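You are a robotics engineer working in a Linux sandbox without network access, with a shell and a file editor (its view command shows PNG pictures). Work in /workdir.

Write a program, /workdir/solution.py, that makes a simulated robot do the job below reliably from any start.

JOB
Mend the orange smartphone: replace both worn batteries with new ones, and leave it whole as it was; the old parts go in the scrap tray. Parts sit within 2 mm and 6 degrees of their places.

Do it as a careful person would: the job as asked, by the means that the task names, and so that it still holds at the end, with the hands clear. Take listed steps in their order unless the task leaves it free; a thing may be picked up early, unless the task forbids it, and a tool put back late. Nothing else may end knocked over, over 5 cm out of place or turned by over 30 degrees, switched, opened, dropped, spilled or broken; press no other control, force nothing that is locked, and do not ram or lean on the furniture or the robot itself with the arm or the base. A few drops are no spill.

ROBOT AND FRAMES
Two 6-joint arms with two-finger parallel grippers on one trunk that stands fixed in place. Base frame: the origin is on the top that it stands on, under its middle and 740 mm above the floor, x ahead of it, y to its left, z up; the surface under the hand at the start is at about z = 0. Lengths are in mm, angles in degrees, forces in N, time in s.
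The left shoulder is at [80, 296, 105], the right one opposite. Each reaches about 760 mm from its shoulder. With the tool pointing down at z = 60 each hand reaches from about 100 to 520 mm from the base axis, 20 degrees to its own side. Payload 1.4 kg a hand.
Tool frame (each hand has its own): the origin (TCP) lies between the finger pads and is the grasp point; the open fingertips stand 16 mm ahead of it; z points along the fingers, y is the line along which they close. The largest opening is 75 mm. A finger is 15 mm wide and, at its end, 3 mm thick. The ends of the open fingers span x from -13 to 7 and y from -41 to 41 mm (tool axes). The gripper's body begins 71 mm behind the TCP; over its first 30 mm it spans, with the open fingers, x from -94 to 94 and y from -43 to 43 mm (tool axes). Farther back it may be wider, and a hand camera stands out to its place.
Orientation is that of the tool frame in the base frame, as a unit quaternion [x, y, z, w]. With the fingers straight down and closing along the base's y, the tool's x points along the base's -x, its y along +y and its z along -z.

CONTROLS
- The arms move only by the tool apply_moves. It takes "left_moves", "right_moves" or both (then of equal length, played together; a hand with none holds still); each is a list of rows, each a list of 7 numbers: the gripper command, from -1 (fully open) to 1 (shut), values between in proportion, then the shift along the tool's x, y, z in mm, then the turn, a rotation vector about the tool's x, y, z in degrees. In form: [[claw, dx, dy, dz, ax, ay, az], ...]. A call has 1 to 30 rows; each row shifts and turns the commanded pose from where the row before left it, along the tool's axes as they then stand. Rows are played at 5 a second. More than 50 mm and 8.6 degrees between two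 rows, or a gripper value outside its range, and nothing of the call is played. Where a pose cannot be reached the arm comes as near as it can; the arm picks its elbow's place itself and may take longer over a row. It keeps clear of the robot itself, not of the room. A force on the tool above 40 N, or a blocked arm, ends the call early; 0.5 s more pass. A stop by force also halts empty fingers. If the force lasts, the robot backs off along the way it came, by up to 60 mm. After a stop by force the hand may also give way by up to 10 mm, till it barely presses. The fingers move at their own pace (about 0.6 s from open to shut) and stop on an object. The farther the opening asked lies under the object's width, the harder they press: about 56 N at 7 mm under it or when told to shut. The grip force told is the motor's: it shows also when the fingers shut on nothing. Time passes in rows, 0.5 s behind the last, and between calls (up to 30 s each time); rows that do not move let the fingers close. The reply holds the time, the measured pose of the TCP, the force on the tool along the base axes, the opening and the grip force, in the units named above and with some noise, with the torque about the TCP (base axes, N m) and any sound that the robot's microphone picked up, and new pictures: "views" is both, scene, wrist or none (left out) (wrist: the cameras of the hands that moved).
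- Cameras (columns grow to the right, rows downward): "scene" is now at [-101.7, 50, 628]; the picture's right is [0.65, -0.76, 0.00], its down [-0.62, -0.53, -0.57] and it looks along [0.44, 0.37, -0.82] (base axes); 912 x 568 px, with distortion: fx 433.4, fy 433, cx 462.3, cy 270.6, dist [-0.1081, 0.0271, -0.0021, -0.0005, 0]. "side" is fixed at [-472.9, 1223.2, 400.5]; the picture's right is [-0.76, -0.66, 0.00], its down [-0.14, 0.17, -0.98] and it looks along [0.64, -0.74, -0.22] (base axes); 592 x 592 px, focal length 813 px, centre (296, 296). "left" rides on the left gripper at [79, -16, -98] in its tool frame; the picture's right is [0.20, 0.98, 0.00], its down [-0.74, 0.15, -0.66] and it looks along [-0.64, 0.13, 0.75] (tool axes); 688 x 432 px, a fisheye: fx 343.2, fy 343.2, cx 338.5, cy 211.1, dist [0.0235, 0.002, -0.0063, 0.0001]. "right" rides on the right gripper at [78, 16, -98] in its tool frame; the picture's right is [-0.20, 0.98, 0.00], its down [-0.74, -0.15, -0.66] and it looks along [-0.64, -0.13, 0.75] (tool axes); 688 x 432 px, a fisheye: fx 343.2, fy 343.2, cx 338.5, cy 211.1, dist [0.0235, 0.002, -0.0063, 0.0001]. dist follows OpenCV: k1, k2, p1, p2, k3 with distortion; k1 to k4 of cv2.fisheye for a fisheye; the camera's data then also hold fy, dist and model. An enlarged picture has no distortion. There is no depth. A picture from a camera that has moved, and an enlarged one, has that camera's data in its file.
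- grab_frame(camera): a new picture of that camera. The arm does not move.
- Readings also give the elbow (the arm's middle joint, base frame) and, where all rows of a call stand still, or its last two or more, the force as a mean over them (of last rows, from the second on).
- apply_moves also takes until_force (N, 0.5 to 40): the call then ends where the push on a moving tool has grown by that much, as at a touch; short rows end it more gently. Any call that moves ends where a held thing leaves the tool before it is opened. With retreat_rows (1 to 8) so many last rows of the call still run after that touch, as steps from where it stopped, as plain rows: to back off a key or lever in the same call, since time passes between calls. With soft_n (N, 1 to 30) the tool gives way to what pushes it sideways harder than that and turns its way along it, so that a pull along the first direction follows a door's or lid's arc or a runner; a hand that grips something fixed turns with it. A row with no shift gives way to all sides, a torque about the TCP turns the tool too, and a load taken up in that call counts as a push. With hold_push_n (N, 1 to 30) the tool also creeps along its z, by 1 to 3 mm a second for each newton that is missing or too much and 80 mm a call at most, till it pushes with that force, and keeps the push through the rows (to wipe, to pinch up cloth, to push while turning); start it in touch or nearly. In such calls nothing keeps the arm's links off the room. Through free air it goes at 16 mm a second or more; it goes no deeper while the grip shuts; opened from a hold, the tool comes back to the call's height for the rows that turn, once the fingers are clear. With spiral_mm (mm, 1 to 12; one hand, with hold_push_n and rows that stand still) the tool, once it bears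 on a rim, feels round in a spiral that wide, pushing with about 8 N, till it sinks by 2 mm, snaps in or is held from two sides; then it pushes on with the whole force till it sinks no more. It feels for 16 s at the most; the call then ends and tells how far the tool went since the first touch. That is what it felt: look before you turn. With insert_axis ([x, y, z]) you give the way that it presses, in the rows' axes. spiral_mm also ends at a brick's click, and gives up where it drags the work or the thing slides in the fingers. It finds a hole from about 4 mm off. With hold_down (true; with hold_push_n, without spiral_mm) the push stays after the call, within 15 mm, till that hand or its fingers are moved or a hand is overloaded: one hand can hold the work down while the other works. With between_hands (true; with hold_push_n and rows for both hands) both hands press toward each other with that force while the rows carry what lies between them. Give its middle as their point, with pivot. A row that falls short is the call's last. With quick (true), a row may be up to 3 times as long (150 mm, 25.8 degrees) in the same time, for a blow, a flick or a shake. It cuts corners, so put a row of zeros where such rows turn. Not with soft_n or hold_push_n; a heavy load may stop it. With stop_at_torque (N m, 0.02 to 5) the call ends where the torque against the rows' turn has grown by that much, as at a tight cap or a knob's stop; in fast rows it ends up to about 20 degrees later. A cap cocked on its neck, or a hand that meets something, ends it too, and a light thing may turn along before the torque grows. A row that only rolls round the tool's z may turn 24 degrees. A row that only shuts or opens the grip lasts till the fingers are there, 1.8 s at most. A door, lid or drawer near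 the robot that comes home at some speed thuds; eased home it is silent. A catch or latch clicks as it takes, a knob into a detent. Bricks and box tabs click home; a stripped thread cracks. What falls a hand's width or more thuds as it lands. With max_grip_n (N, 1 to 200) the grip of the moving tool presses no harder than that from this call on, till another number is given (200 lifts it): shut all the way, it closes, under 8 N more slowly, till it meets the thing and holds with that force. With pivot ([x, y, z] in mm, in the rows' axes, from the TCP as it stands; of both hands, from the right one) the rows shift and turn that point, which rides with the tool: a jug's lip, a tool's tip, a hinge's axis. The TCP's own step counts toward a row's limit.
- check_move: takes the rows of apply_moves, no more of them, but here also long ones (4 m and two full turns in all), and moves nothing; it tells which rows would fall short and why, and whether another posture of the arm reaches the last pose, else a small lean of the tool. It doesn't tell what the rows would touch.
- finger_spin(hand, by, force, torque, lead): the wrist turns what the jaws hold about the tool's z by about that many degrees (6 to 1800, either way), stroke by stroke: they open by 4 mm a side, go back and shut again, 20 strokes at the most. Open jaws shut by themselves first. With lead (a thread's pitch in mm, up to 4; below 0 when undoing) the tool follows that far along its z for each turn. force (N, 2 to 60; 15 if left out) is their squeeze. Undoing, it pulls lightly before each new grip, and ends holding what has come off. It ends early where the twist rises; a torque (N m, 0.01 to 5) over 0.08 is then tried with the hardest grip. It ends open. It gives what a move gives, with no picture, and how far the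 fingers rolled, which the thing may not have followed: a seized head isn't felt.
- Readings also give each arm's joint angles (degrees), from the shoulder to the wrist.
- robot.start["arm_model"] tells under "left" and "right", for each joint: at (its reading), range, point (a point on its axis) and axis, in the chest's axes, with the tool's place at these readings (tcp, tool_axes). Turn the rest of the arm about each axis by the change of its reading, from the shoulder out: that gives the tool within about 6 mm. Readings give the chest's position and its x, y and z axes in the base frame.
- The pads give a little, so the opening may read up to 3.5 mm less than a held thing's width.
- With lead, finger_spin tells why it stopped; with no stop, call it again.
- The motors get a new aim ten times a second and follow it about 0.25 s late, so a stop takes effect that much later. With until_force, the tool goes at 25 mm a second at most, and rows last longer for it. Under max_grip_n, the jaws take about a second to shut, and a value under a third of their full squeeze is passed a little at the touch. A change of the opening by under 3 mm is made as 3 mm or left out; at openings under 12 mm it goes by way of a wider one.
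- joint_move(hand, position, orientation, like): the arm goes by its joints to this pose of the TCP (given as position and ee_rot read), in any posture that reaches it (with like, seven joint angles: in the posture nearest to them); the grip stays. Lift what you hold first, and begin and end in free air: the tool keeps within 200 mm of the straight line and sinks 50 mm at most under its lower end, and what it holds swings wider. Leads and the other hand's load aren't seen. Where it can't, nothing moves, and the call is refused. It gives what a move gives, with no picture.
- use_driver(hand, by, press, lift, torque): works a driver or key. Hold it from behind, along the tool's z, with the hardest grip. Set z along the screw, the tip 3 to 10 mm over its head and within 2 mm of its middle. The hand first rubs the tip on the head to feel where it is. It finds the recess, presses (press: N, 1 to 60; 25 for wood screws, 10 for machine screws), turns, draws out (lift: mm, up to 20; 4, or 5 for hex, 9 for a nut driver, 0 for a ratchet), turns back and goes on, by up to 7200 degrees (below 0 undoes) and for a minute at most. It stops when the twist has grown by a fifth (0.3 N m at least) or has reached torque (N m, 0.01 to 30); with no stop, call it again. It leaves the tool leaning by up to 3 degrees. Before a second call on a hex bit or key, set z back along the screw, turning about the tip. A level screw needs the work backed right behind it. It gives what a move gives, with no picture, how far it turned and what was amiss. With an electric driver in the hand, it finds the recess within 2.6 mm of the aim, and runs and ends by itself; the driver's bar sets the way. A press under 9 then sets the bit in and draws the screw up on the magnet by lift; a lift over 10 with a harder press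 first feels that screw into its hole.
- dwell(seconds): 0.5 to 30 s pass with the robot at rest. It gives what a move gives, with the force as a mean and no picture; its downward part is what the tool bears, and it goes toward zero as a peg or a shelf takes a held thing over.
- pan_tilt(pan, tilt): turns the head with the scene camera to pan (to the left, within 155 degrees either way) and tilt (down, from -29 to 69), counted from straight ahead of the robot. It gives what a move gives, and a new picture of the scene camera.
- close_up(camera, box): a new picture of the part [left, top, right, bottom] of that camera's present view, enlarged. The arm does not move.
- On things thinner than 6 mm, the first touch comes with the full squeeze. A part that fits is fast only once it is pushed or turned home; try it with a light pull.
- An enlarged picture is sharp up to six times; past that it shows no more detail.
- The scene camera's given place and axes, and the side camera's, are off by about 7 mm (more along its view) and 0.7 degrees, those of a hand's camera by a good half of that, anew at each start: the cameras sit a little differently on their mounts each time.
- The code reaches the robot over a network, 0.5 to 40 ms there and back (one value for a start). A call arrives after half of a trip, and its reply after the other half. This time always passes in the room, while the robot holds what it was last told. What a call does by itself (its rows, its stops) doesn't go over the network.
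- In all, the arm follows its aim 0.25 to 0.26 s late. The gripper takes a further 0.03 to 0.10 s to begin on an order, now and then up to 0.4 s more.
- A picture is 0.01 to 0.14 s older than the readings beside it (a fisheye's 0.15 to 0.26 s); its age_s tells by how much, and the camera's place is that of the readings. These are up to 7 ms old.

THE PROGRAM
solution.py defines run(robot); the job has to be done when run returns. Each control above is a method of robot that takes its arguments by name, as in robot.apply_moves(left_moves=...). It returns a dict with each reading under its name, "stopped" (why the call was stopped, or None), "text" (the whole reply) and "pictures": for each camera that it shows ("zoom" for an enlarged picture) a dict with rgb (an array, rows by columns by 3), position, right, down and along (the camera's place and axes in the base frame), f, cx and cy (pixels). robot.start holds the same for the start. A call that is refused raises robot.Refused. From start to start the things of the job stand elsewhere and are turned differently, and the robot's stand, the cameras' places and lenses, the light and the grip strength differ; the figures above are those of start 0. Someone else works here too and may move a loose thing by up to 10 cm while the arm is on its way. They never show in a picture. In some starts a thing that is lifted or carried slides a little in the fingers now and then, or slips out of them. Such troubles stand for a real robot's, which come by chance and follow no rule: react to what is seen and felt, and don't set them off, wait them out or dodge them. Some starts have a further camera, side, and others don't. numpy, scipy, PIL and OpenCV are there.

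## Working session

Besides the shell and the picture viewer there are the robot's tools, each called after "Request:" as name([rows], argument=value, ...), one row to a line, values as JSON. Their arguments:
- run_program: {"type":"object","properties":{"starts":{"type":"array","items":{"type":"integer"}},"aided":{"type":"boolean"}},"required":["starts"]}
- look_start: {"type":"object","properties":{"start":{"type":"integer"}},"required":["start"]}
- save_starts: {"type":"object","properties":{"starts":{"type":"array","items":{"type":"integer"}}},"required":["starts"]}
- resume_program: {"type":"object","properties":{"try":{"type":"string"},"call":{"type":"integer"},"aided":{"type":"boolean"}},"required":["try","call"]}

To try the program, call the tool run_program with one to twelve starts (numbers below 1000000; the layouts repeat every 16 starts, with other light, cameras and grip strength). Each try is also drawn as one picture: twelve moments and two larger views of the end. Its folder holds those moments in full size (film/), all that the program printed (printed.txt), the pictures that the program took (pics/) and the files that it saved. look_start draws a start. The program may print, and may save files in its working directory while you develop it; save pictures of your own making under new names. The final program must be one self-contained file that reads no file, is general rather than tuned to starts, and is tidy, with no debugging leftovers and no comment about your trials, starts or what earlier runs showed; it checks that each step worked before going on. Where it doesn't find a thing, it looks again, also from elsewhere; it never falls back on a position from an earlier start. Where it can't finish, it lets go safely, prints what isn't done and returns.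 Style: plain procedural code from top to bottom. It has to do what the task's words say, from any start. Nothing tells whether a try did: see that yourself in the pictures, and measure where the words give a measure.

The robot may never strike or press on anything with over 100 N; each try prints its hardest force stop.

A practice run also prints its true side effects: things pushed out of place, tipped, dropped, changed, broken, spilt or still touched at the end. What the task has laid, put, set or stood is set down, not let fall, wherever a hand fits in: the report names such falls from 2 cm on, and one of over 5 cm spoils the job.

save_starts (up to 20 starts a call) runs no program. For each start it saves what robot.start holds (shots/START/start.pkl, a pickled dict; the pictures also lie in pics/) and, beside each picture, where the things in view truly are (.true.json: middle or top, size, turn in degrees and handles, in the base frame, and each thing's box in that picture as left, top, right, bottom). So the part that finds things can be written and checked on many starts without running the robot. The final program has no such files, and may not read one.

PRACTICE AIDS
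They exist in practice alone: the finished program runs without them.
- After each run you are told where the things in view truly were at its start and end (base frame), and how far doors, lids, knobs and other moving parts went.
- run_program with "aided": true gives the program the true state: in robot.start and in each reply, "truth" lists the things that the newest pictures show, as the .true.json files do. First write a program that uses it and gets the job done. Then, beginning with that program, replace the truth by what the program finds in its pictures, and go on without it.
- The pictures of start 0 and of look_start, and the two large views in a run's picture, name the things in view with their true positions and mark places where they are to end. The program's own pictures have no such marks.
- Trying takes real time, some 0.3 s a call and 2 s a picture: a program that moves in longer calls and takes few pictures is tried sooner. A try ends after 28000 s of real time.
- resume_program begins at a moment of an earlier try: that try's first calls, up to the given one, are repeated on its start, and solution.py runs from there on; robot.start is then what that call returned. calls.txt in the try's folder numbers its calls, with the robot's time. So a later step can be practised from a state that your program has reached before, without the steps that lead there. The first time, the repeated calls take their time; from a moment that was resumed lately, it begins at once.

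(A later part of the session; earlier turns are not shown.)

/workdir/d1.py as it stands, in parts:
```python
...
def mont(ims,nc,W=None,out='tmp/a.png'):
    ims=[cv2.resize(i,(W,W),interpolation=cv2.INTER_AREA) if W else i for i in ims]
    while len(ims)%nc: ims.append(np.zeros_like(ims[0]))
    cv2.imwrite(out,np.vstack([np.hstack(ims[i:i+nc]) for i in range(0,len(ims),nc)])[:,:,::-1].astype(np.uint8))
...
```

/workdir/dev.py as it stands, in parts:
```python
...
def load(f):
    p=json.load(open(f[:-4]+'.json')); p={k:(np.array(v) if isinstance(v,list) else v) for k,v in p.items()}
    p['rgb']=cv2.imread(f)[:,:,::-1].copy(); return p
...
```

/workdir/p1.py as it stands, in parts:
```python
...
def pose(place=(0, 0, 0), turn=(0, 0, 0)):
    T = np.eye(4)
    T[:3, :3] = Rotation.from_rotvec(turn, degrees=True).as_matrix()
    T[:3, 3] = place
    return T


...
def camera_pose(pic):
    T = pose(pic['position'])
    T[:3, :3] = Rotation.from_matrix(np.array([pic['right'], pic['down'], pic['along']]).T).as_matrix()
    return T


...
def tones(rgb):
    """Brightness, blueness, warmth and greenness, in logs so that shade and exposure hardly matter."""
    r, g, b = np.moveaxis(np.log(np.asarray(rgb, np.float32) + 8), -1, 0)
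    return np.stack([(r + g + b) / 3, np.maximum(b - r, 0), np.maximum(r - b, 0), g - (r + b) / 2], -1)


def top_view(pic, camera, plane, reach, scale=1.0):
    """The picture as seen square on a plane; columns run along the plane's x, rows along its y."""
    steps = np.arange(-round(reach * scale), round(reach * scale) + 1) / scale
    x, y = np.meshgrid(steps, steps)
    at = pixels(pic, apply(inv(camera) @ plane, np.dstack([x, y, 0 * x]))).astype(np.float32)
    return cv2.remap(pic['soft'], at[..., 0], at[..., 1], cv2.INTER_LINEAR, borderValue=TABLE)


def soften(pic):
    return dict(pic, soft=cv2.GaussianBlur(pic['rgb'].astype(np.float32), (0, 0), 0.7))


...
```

View /workdir/tmp/a.png

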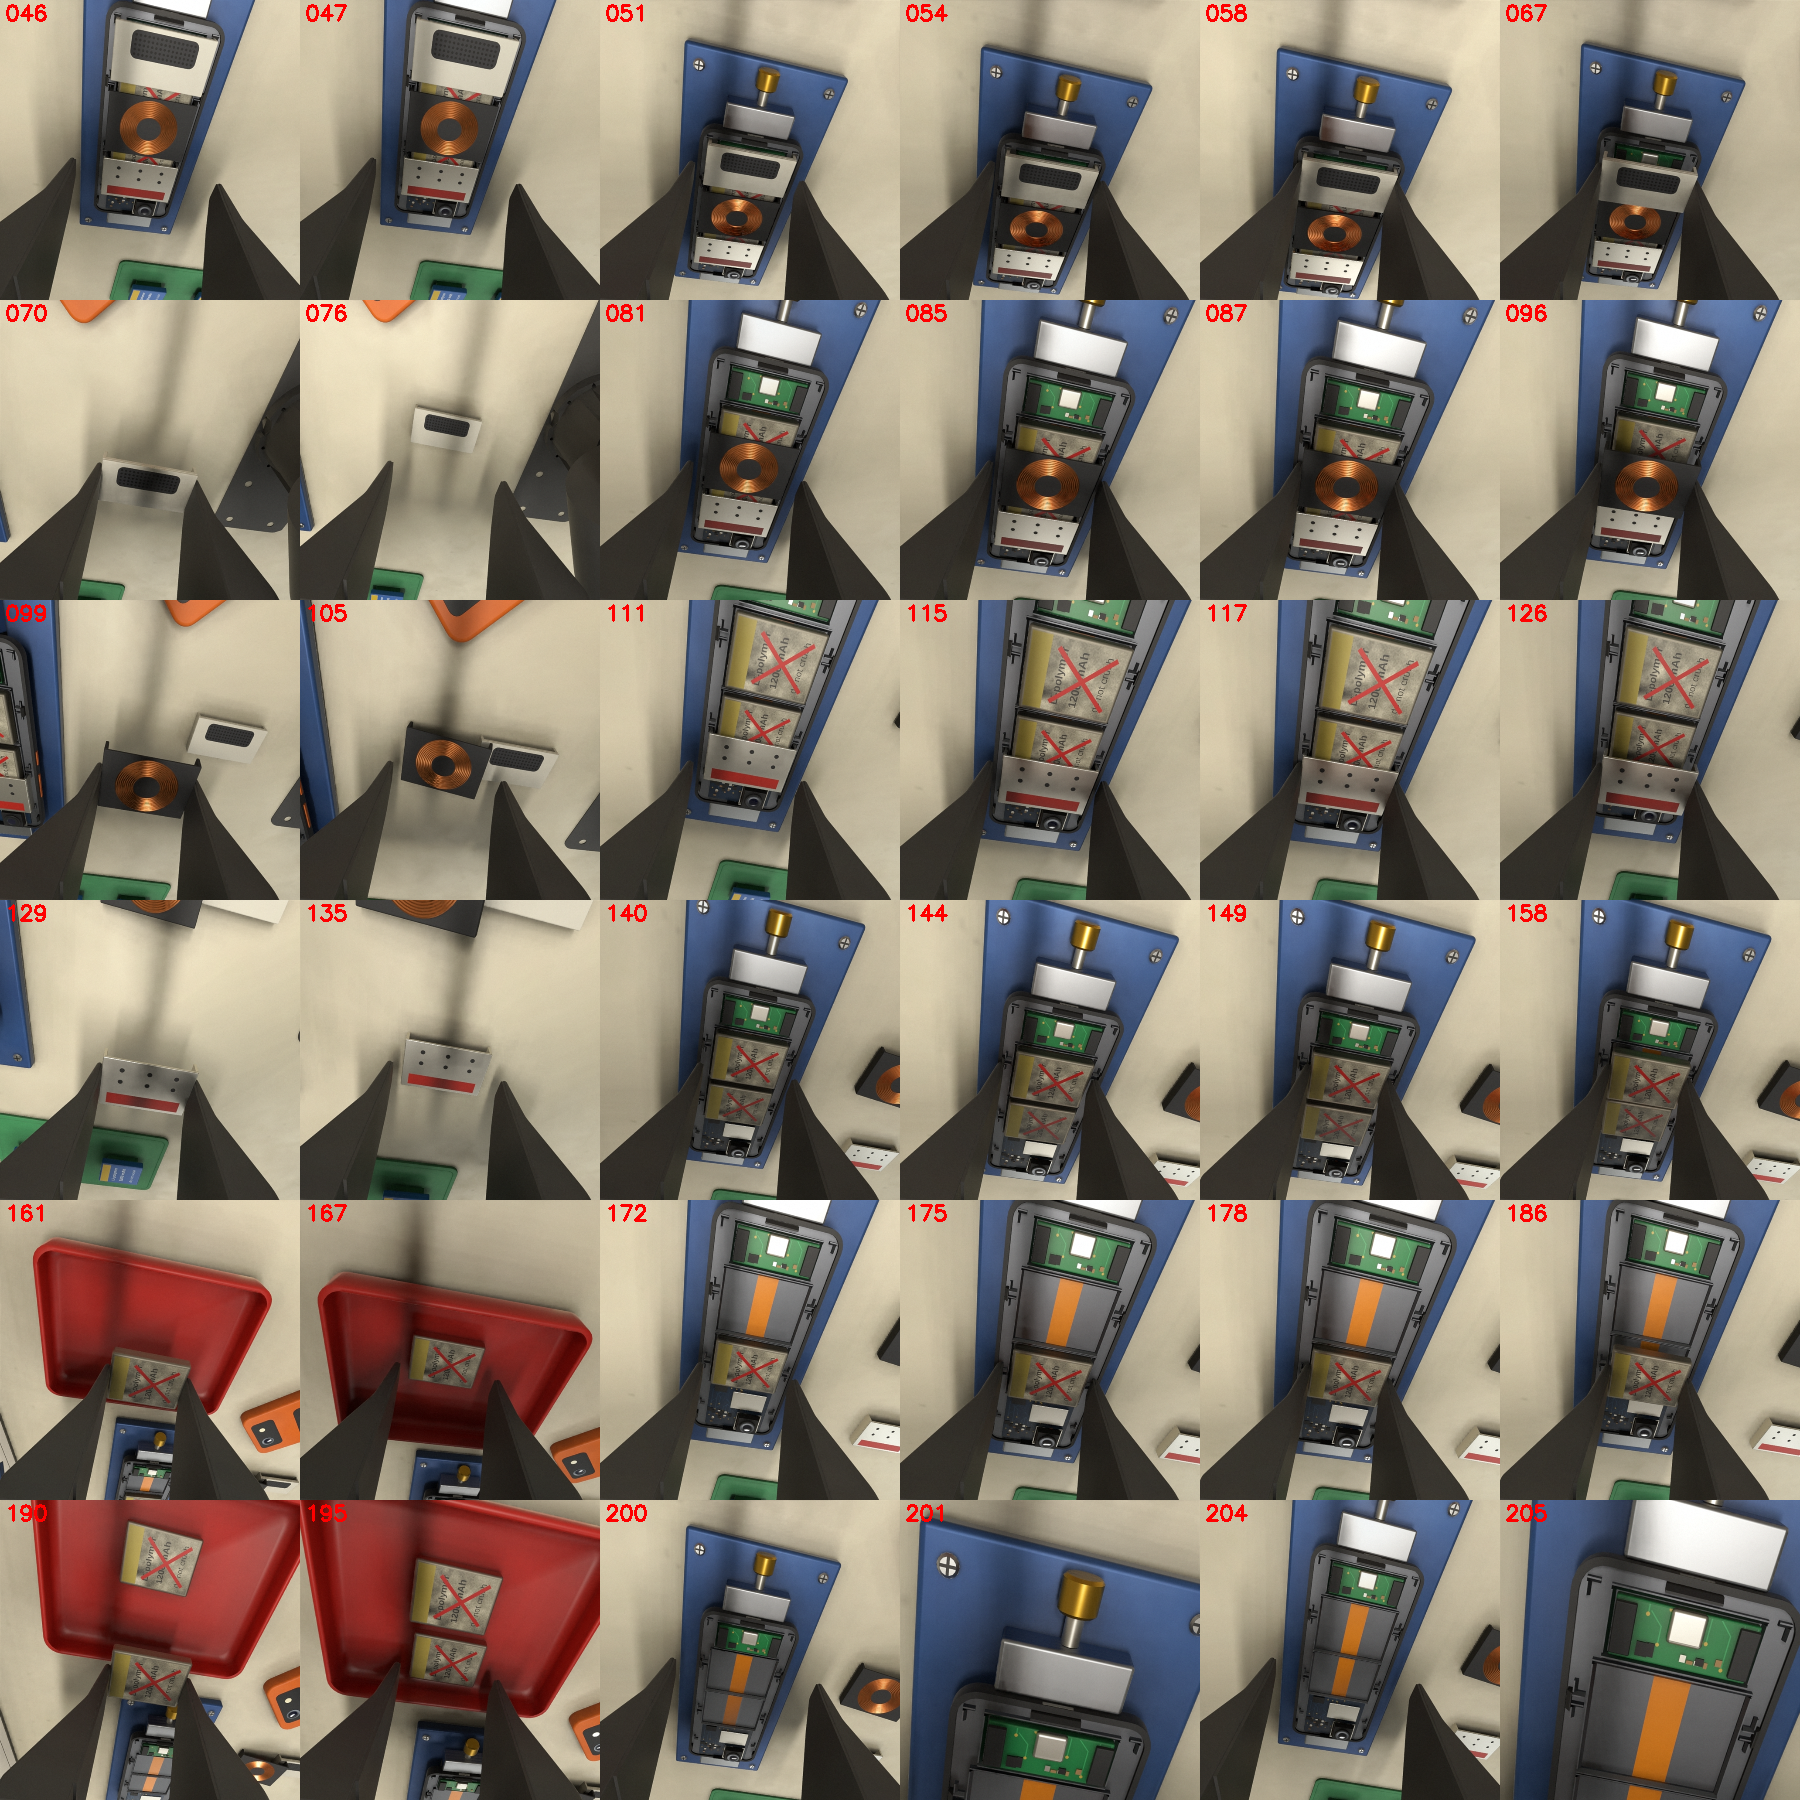

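```bash
cd /workdir && python3 - <<'E'
import pickle
L=pickle.load(open('runs/008_start3/log.pkl','rb'))
for l in L[3:6]:
    print(l['tag'], l['pic']['rgb'].shape, l['pic']['f'], l['pic'].keys()); print(l['r'].keys()); print(l['r'].get('text'))
E
cat runs/008_start3/printed.txt | cut -c1-260 | head -60; cat runs/008_start3/calls.txt | sed -n 55,80p | cut -c1-200
```

```text
speaker_at (688, 688, 3) 597.1 dict_keys(['position', 'right', 'down', 'along', 'f', 'cx', 'cy', 'age_s', 'rgb'])
dict_keys(['left_position', 'left_ee_rot', 'left_wrist_force', 'left_ft_torque', 'left_gripper_width', 'left_grip_force', 'left_joint angles', 'left_elbow'])
None
speaker_grip (688, 688, 3) 597.1 dict_keys(['position', 'right', 'down', 'along', 'f', 'cx', 'cy', 'age_s', 'rgb'])
dict_keys(['left_position', 'left_ee_rot', 'left_wrist_force', 'left_mean force', 'left_ft_torque', 'left_gripper_width', 'left_grip_force', 'left_joint angles', 'left_elbow'])
None
speaker_up (688, 688, 3) 597.1 dict_keys(['position', 'right', 'down', 'along', 'f', 'cx', 'cy', 'age_s', 'rgb'])
dict_keys(['left_position', 'left_ee_rot', 'left_wrist_force', 'left_ft_torque', 'left_gripper_width', 'left_grip_force', 'left_joint angles', 'left_elbow'])
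None
go t=38.6 p=[313.2 353.   80.6] w=74.9 gf=0.0 F=[-0.2, -0.3, -0.4] T=[-0.04, -0.01, -0.01] st=None err=[-5.8  0.   0.6] rerr=[-0.16  0.32  0.65]
go t=39.4 p=[320.9 354.9  73.3] w=74.9 gf=0.1 F=[-1.0, -0.2, -0.2] T=[0.01, -0.01, 0.01] st=None err=[1.9 1.9 3.3] rerr=[ 0.24 -0.41  0.16]
  loc  [np.int64(89), 89, np.float64(0.07323425037714701)] tip [-0.57  4.62 57.9 ] rot [ 0.6   1.09 -1.39] d [-0.83  0.06 -0.73  0.23  0.09 -0.1 ]
  loc  [np.int64(89), 89, np.float64(0.05316598221919533)] tip [-0.22  4.75 57.3 ] rot [ 0.6   1.01 -1.39] d [-0.13 -0.34  0.59  0.08 -0.01  0.  ]
===== speaker
go t=40.6 p=[324.  305.1  59.8] w=56.1 gf=0.0 F=[0.3, -0.8, 0.2] T=[0.01, 0.06, -0.01] st=None err=[ 1.48  1.83 -1.54] rerr=[-0.37  0.52 -0.42]
go t=41.4 p=[322.4 301.4  53.8] w=56.1 gf=0.1 F=[-0.8, 0.9, -0.4] T=[-0.01, 0.01, -0.04] st=None err=[-0.29 -1.83 -0.54] rerr=[-0.13 -0.04  0.23]
  loc speaker_above [np.int64(84), 89, np.float64(0.10502782915297083)] tip [  1.58 -47.94  37.15] rot [ 0.43 -0.27 -0.12] d [-0.74 -1.86  0.3   0.23 -0.55  0.35]
go t=42.8 p=[321.6 302.   51.5] w=56.1 gf=0.1 F=[0.0, 0.0, 1.0] T=[0.0, 0.02, -0.02] st=None err=[ 0.67 -0.36  0.9 ] rerr=[ 0.44 -0.26 -0.11]
go t=44.5 p=[322.4 301.6  44. ] w=56.1 gf=0.1 F=[0.9, -0.4, 0.8] T=[0.02, -0.01, -0.01] st=None err=[ 1.3  -0.64  1.4 ] rerr=[ 0.11 -0.11 -0.11]
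  loc speaker_at [np.int64(79), 86, np.float64(0.1140604049190573)] tip [  1.8  -49.03  28.19] rot [ 0.46 -0.27 -0.28] d [ 1.45 -0.42 -0.83  0.16 -0.35  0.17]
rel t=45.4 p=[321.9 301.7  41.3] w=56.1 gf=0.1 F=[-0.3, -0.3, 1.3] T=[0.02, -0.03, -0.02] st=None
grip t=46.5 p=[321.5 301.7  41.3] w=47.5 gf=18.9 F=[0.4, 0.9, 1.5] T=[0.02, 0.02, -0.03] st=None
  loc speaker_grip [np.int64(71), 73, np.float64(0.08930150780621182)] tip [  0.73 -48.99  24.57] rot [-0.05 -0.16 -0.31] d [ 0.02  0.09  0.94 -0.02  0.27  0.03]
lift t=47.3 p=[321.2 301.6  41.5] w=47.5 gf=18.2 F=[-0.3, -0.4, -0.5] T=[-0.04, -0.01, 0.01] st=None
lift t=48.0 p=[320.9 301.7  41.6] w=47.5 gf=18.6 F=[0.6, 0.2, -2.4] T=[0.01, -0.01, -0.03] st=None
lift t=48.7 p=[320.9 301.4  41.5] w=47.5 gf=18.5 F=[0.6, 0.5, -4.2] T=[-0.05, -0.02, 0.03] st=None
lift t=49.4 p=[321.1 302.   44. ] w=47.5 gf=18.3 F=[0.1, -0.4, -1.3] T=[0.02, -0.02, 0.01] st=None
lift t=50.1 p=[320.7 301.8  48. ] w=47.5 gf=18.6 F=[0.5, 0.1, -0.5] T=[0.02, -0.02, 0.03] st=None
lift t=50.9 p=[320.2 301.9  50. ] w=47.5 gf=18.4 F=[-0.5, 0.0, -0.9] T=[-0.01, -0.01, 0.01] st=None
lift t=51.6 p=[321.2 301.6  51.8] w=47.5 gf=18.5 F=[-0.7, -0.3, -0.6] T=[0.0, 0.04, 0.01] st=None
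  loc speaker_up [np.int64(79), 81, np.float64(0.08659599252855141)] tip [  0.63 -48.93  35.05] rot [-0.09  0.04 -0.3 ] d [-0.35 -0.06  0.02 -0.03 -0.12 -0.09]
rel t=52.7 p=[320.2 302.   77.1] w=47.5 gf=18.6 F=[-0.7, 0.0, -1.0] T=[-0.01, -0.03, 0.01] st=None
go t=54.6 p=[171.2 326.2  72.3] w=47.5 gf=19.2 F=[0.3, 0.6, 0.4] T=[0.0, -0.05, 0.03] st=None err=[21.2 -3.8  2.3] rerr=[-0.24 -0.73  0.49]
go t=55.4 p=[171.2 326.2  72.3] w=47.5 gf=18.7 F=[0.5, -0.3, 0.0] T=[0.01, 0.0, 0.0] st=None err=[21.2 -3.8 36.3] rerr=[-0.24 -0.73  0.65]
touch t=59.9 p=[169.6 325.6  71. ] w=47.5 gf=18.6 F=[1.4, -1.2, -0.6] T=[-0.01, -0.03, -0.04] st=None
rel t=60.8 p=[172.  326.2  71.5] w=57.8 gf=0.0 F=[1.1, 0.3, 0.9] T=[0.01, 0.08, -0.03] st=None
rel t=61.9 p=[169.2 324.1  89.6] w=57.8 gf=0.0 F=[0.7, -0.1, 0.5] T=[0.0, -0.04, 0.0] st=None
rel t=63.1 p=[170.2 324.9 117.9] w=57.8 gf=0.1 F=[0.1, -0.6, -1.4] T=[0.03, -0.02, -0.04] st=None
    {'name': 'blue battery', 'centre': [281.0, 550.0, 14.0], 'size': [30.0, 40.0, 7.0], 'yaw': -93.0, 'tilt': 0, 'foot_top_z': [10.0, 17.0]}
    {'name': 'blue battery', 'centre': [201.0, 554.0, 14.0], 'size': [30.0, 40.0, 7.0], 'yaw': -93.0, 'tilt': 0, 'foot_top_z': [10.0, 17.0]}
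    {'name': 'camera module', 'centre': [310.0, 401.0, 27.0], 'size': [14.0, 14.0, 7.0], 'yaw': -90.0, 'tilt': 0, 'foot_top_z': [24.0, 31.0]}
    {'name': 'charging board', 'centre': [319.0, 295.0, 25.0], 'size': [14.0, 36.0, 5.0], 'yaw': -90.0, 'tilt': 0, 'foot_top_z': [22.0, 27.0]}
    {'name': 'connector shield', 'centre': [319.0, 375.0, 26.0], 'size': [30.0, 48.0, 8.0], 'yaw': -90.0, 'tilt': 0, 'foot_top_z': [22.0, 31.0]}
    {'name': 'charging coil', 'centre': [319.0, 337.0, 26.0], 'size': [36.0, 48.0, 8.0], 'yaw': -90.0, 'tilt': 0, 'foot_top_z': [22.0, 31.0]}
    {'name': 'speaker module', 'centre': [167.0, 323.0, 4.0], 'size': [26.0, 48.0, 8.0], 'yaw': -92.0, 'tilt': 0, 'foot_top_z': [0.0, 9.0]}
    {'name': 'phone cover', 'centre': [185.0, 201.0, 5.0], 'size': [132.0, 58.0, 10.0], 'yaw': -137.0, 'tilt': 0, 'foot_top_z': [0.0, 10.0]}
    {'name': 'worn battery', 'centre': [319.0, 355.0, 26.0], 'size': [30.0, 40.0, 7.0], 'yaw': -90.0, 'tilt': 0, 'foot_top_z': [22.0, 29.0]}
    {'name': 'worn battery', 'centre': [319.0, 322.0, 26.0], 'size': [30.0, 40.0, 7.0], 'yaw': -90.0, 'tilt': 0, 'foot_top_z': [22.0, 29.0]}
    {'name': 'scrap tray', 'top': [349.0, 163.0, 4.0], 'size': [92.0, 122.0], 'yaw': -90.0}
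    {'name': 'scrap tray', 'centre': [349.0, 163.0, 11.0], 'size': [100.0, 130.0, 22.0], 'yaw': -90.0, 'tilt': 0, 'foot_top_z': [0.0, 22.0]}
===== coil
go t=65.0 p=[315.2 340.2  62.6] w=57.8 gf=0.0 F=[-1.0, 0.2, -0.2] T=[0.04, 0.0, 0.04] st=None err=[-3.85  0.55  1.62] rerr=[ 0.23  0.53 -0.06]
go t=65.8 p=[323.1 339.4  56.4] w=57.8 gf=0.0 F=[1.2, 0.8, 0.6] T=[-0.03, 0.05, -0.01] st=None err=[ 3.92 -0.11  2.42] rerr=[ 0.24 -0.28 -0.05]
  loc coil_above [np.int64(76), 80, np.float64(0.1070480986053935)] tip [  1.83 -10.96  40.14] rot [-0.22  0.09  0.14] d [-0.39  2.1   0.19 -0.38  0.45 -0.2 ]
go t=67.2 p=[320.9 339.3  50. ] w=57.8 gf=0.1 F=[0.0, 0.0, -0.2] T=[0.0, 0.02, 0.01] st=None err=[-0.51  0.13 -0.22] rerr=[-0.23  0.25  0.21]
go t=68.9 p=[322.3 339.4  42.4] w=57.8 gf=0.1 F=[-1.1, 0.5, 0.0] T=[0.0, 0.04, 0.03] st=None err=[0.69 0.32 0.18] rerr=[-0.14 -0.16  0.13]
  loc coil_at [np.int64(71), 73, np.float64(0.13126440543829754)] tip [  1.53 -11.47  25.5 ] rot [-0.25 -0.26  0.08] d [ 0.7  -0.75  0.67  0.1   0.11  0.05]
grip t=70.5 p=[321.6 339.2  41.2] w=47.5 gf=20.1 F=[0.2, 0.9, 1.0] T=[0.0, 0.01, 0.02] st=None
  loc coil_grip [np.int64(68), 70, np.float64(0.13801213361279568)] tip [  0.88 -11.98  24.46] rot [-0.18 -0.21  0.06] d [ 0.36 -0.09 -0.14 -0.05 -0.06  0.02]
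lift t=71.2 p=[321.4 339.3  41.4] w=47.5 gf=19.6 F=[-0.2, -0.4, -1.3] T=[-0.01, -0.01, 0.01] st=None
lift t=71.9 p=[321.3 339.3  41.4] w=47.5 gf=20.3 F=[0.1, 0.6, -2.3] T=[-0.02, -0.02, -0.01] st=None
lift t=72.6 p=[320.8 339.4  41.6] w=47.5 gf=20.5 F=[1.0, -0.6, -3.1] T=[0.0, -0.05, -0.03] st=None
lift t=73.3 p=[321.5 339.7  44.6] w=47.5 gf=20.2 F=[-0.6, 0.8, -0.6] T=[0.01, -0.01, 0.0] st=None
lift t=74.1 p=[320.1 339.4  46.4] w=47.5 gf=20.4 F=[-0.7, 0.8, -0.1] T=[-0.02, -0.02, 0.01] st=None
lift t=74.8 p=[320.3 339.6  49.2] w=47.5 gf=20.4 F=[-0.4, -0.3, -0.8] T=[0.02, -0.04, 0.0] st=None
lift t=75.5 p=[321.1 339.3  51.3] w=47.5 gf=19.9 F=[-0.4, -0.1, -0.6] T=[0.02, 0.02, -0.02] st=None
  loc coil_up [np.int64(71), 73, np.float64(0.11144423396758704)] tip [  0.27 -11.99  34.09] rot [-0.24  0.05 -0.05] d [-0.01  0.29  0.48 -0.01 -0.02  0.11]
rel t=76.7 p=[320.2 339.1  77.2] w=47.5 gf=20.2 F=[0.0, 0.5, -1.0] T=[0.01, -0.01, 0.01] st=None
go t=78.2 p=[219.1 332.4  71. ] w=47.5 gf=19.9 F=[1.2, 0.3, -0.1] T=[-0.02, 0.01, 0.06] st=None err=[4.1 2.4 1. ] rerr=[ 0.24 -0.73 -0.16]
55 51.6 s apply_moves
56 51.6 s close_up
57 52.7 s apply_moves
58 54.6 s apply_moves
59 54.6 s close_up
60 55.4 s apply_moves
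61 59.9 s apply_moves
62 60.8 s apply_moves
63 61.9 s apply_moves
64 61.9 s close_up
65 63.1 s apply_moves
66 63.1 s grab_frame
67 65.0 s apply_moves
68 65.8 s apply_moves
69 65.8 s close_up
70 67.2 s apply_moves
71 68.9 s apply_moves
72 68.9 s close_up
73 70.5 s apply_moves
74 70.5 s close_up
75 71.2 s apply_moves
76 71.9 s apply_moves
77 72.6 s apply_moves
78 73.3 s apply_moves
79 74.1 s apply_moves
80 74.8 s apply_moves
```

```bash
cd /workdir && cat > t13.py <<'E'
from d1 import *
import glob
ims=[]
for s in (0,1,2,4,5,6,7,8,9,10,11,12):
    L=pickle.load(open(f'runs/009_start{s}/log.pkl','rb'))
    if s==0: print([l['tag'] for l in L])
    l=[l for l in L if l['tag']=='scene'][0]
    pic=soften(l['pic'])
    around=pose((200,250,0)); R=260
    v=top_view(pic,camera_pose(pic),around,R)
    t=tones(v)
    med=np.median(t[R-200:R+100,R-100:R+20].reshape(-1,4),0)
    d=abs(t-med)
    bare=(d<[0.45,0.12,0.15,0.1]).all(2).astype(np.uint8)
    dist=cv2.distanceTransform(bare,cv2.DIST_L2,5)
    o=v.copy(); o[bare==0]=o[bare==0]*0.5+np.array([120,0,120]); o[(dist>60)]*=[.6,1,.6]
    for r in (170,300): cv2.circle(o,(R-140,R+50),r,(0,0,255),1)
    ims.append(np.clip(o,0,255)[::-1].copy()); print(s,med)
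mont(ims,4,450)
E
python3 t13.py
```

```text
['start', 'scene', 'phone_wide', 'phone', 'phone_wide', 'phone', 'matfar', 'battery', 'battery', 'battery_z', 'tray']
0 [4.94 0.   0.04 0.03]
1 [5.22 0.   0.13 0.03]
2 [5.14 0.   0.17 0.03]
4 [5.38 0.   0.12 0.03]
5 [5.27 0.   0.1  0.03]
6 [5.34 0.   0.12 0.04]
7 [5.17 0.   0.13 0.02]
8 [5.36 0.   0.17 0.02]
9 [5.4  0.   0.19 0.05]
10 [5.17 0.   0.01 0.04]
11 [5.27 0.   0.12 0.03]
12 [5.23 0.   0.16 0.04]
```

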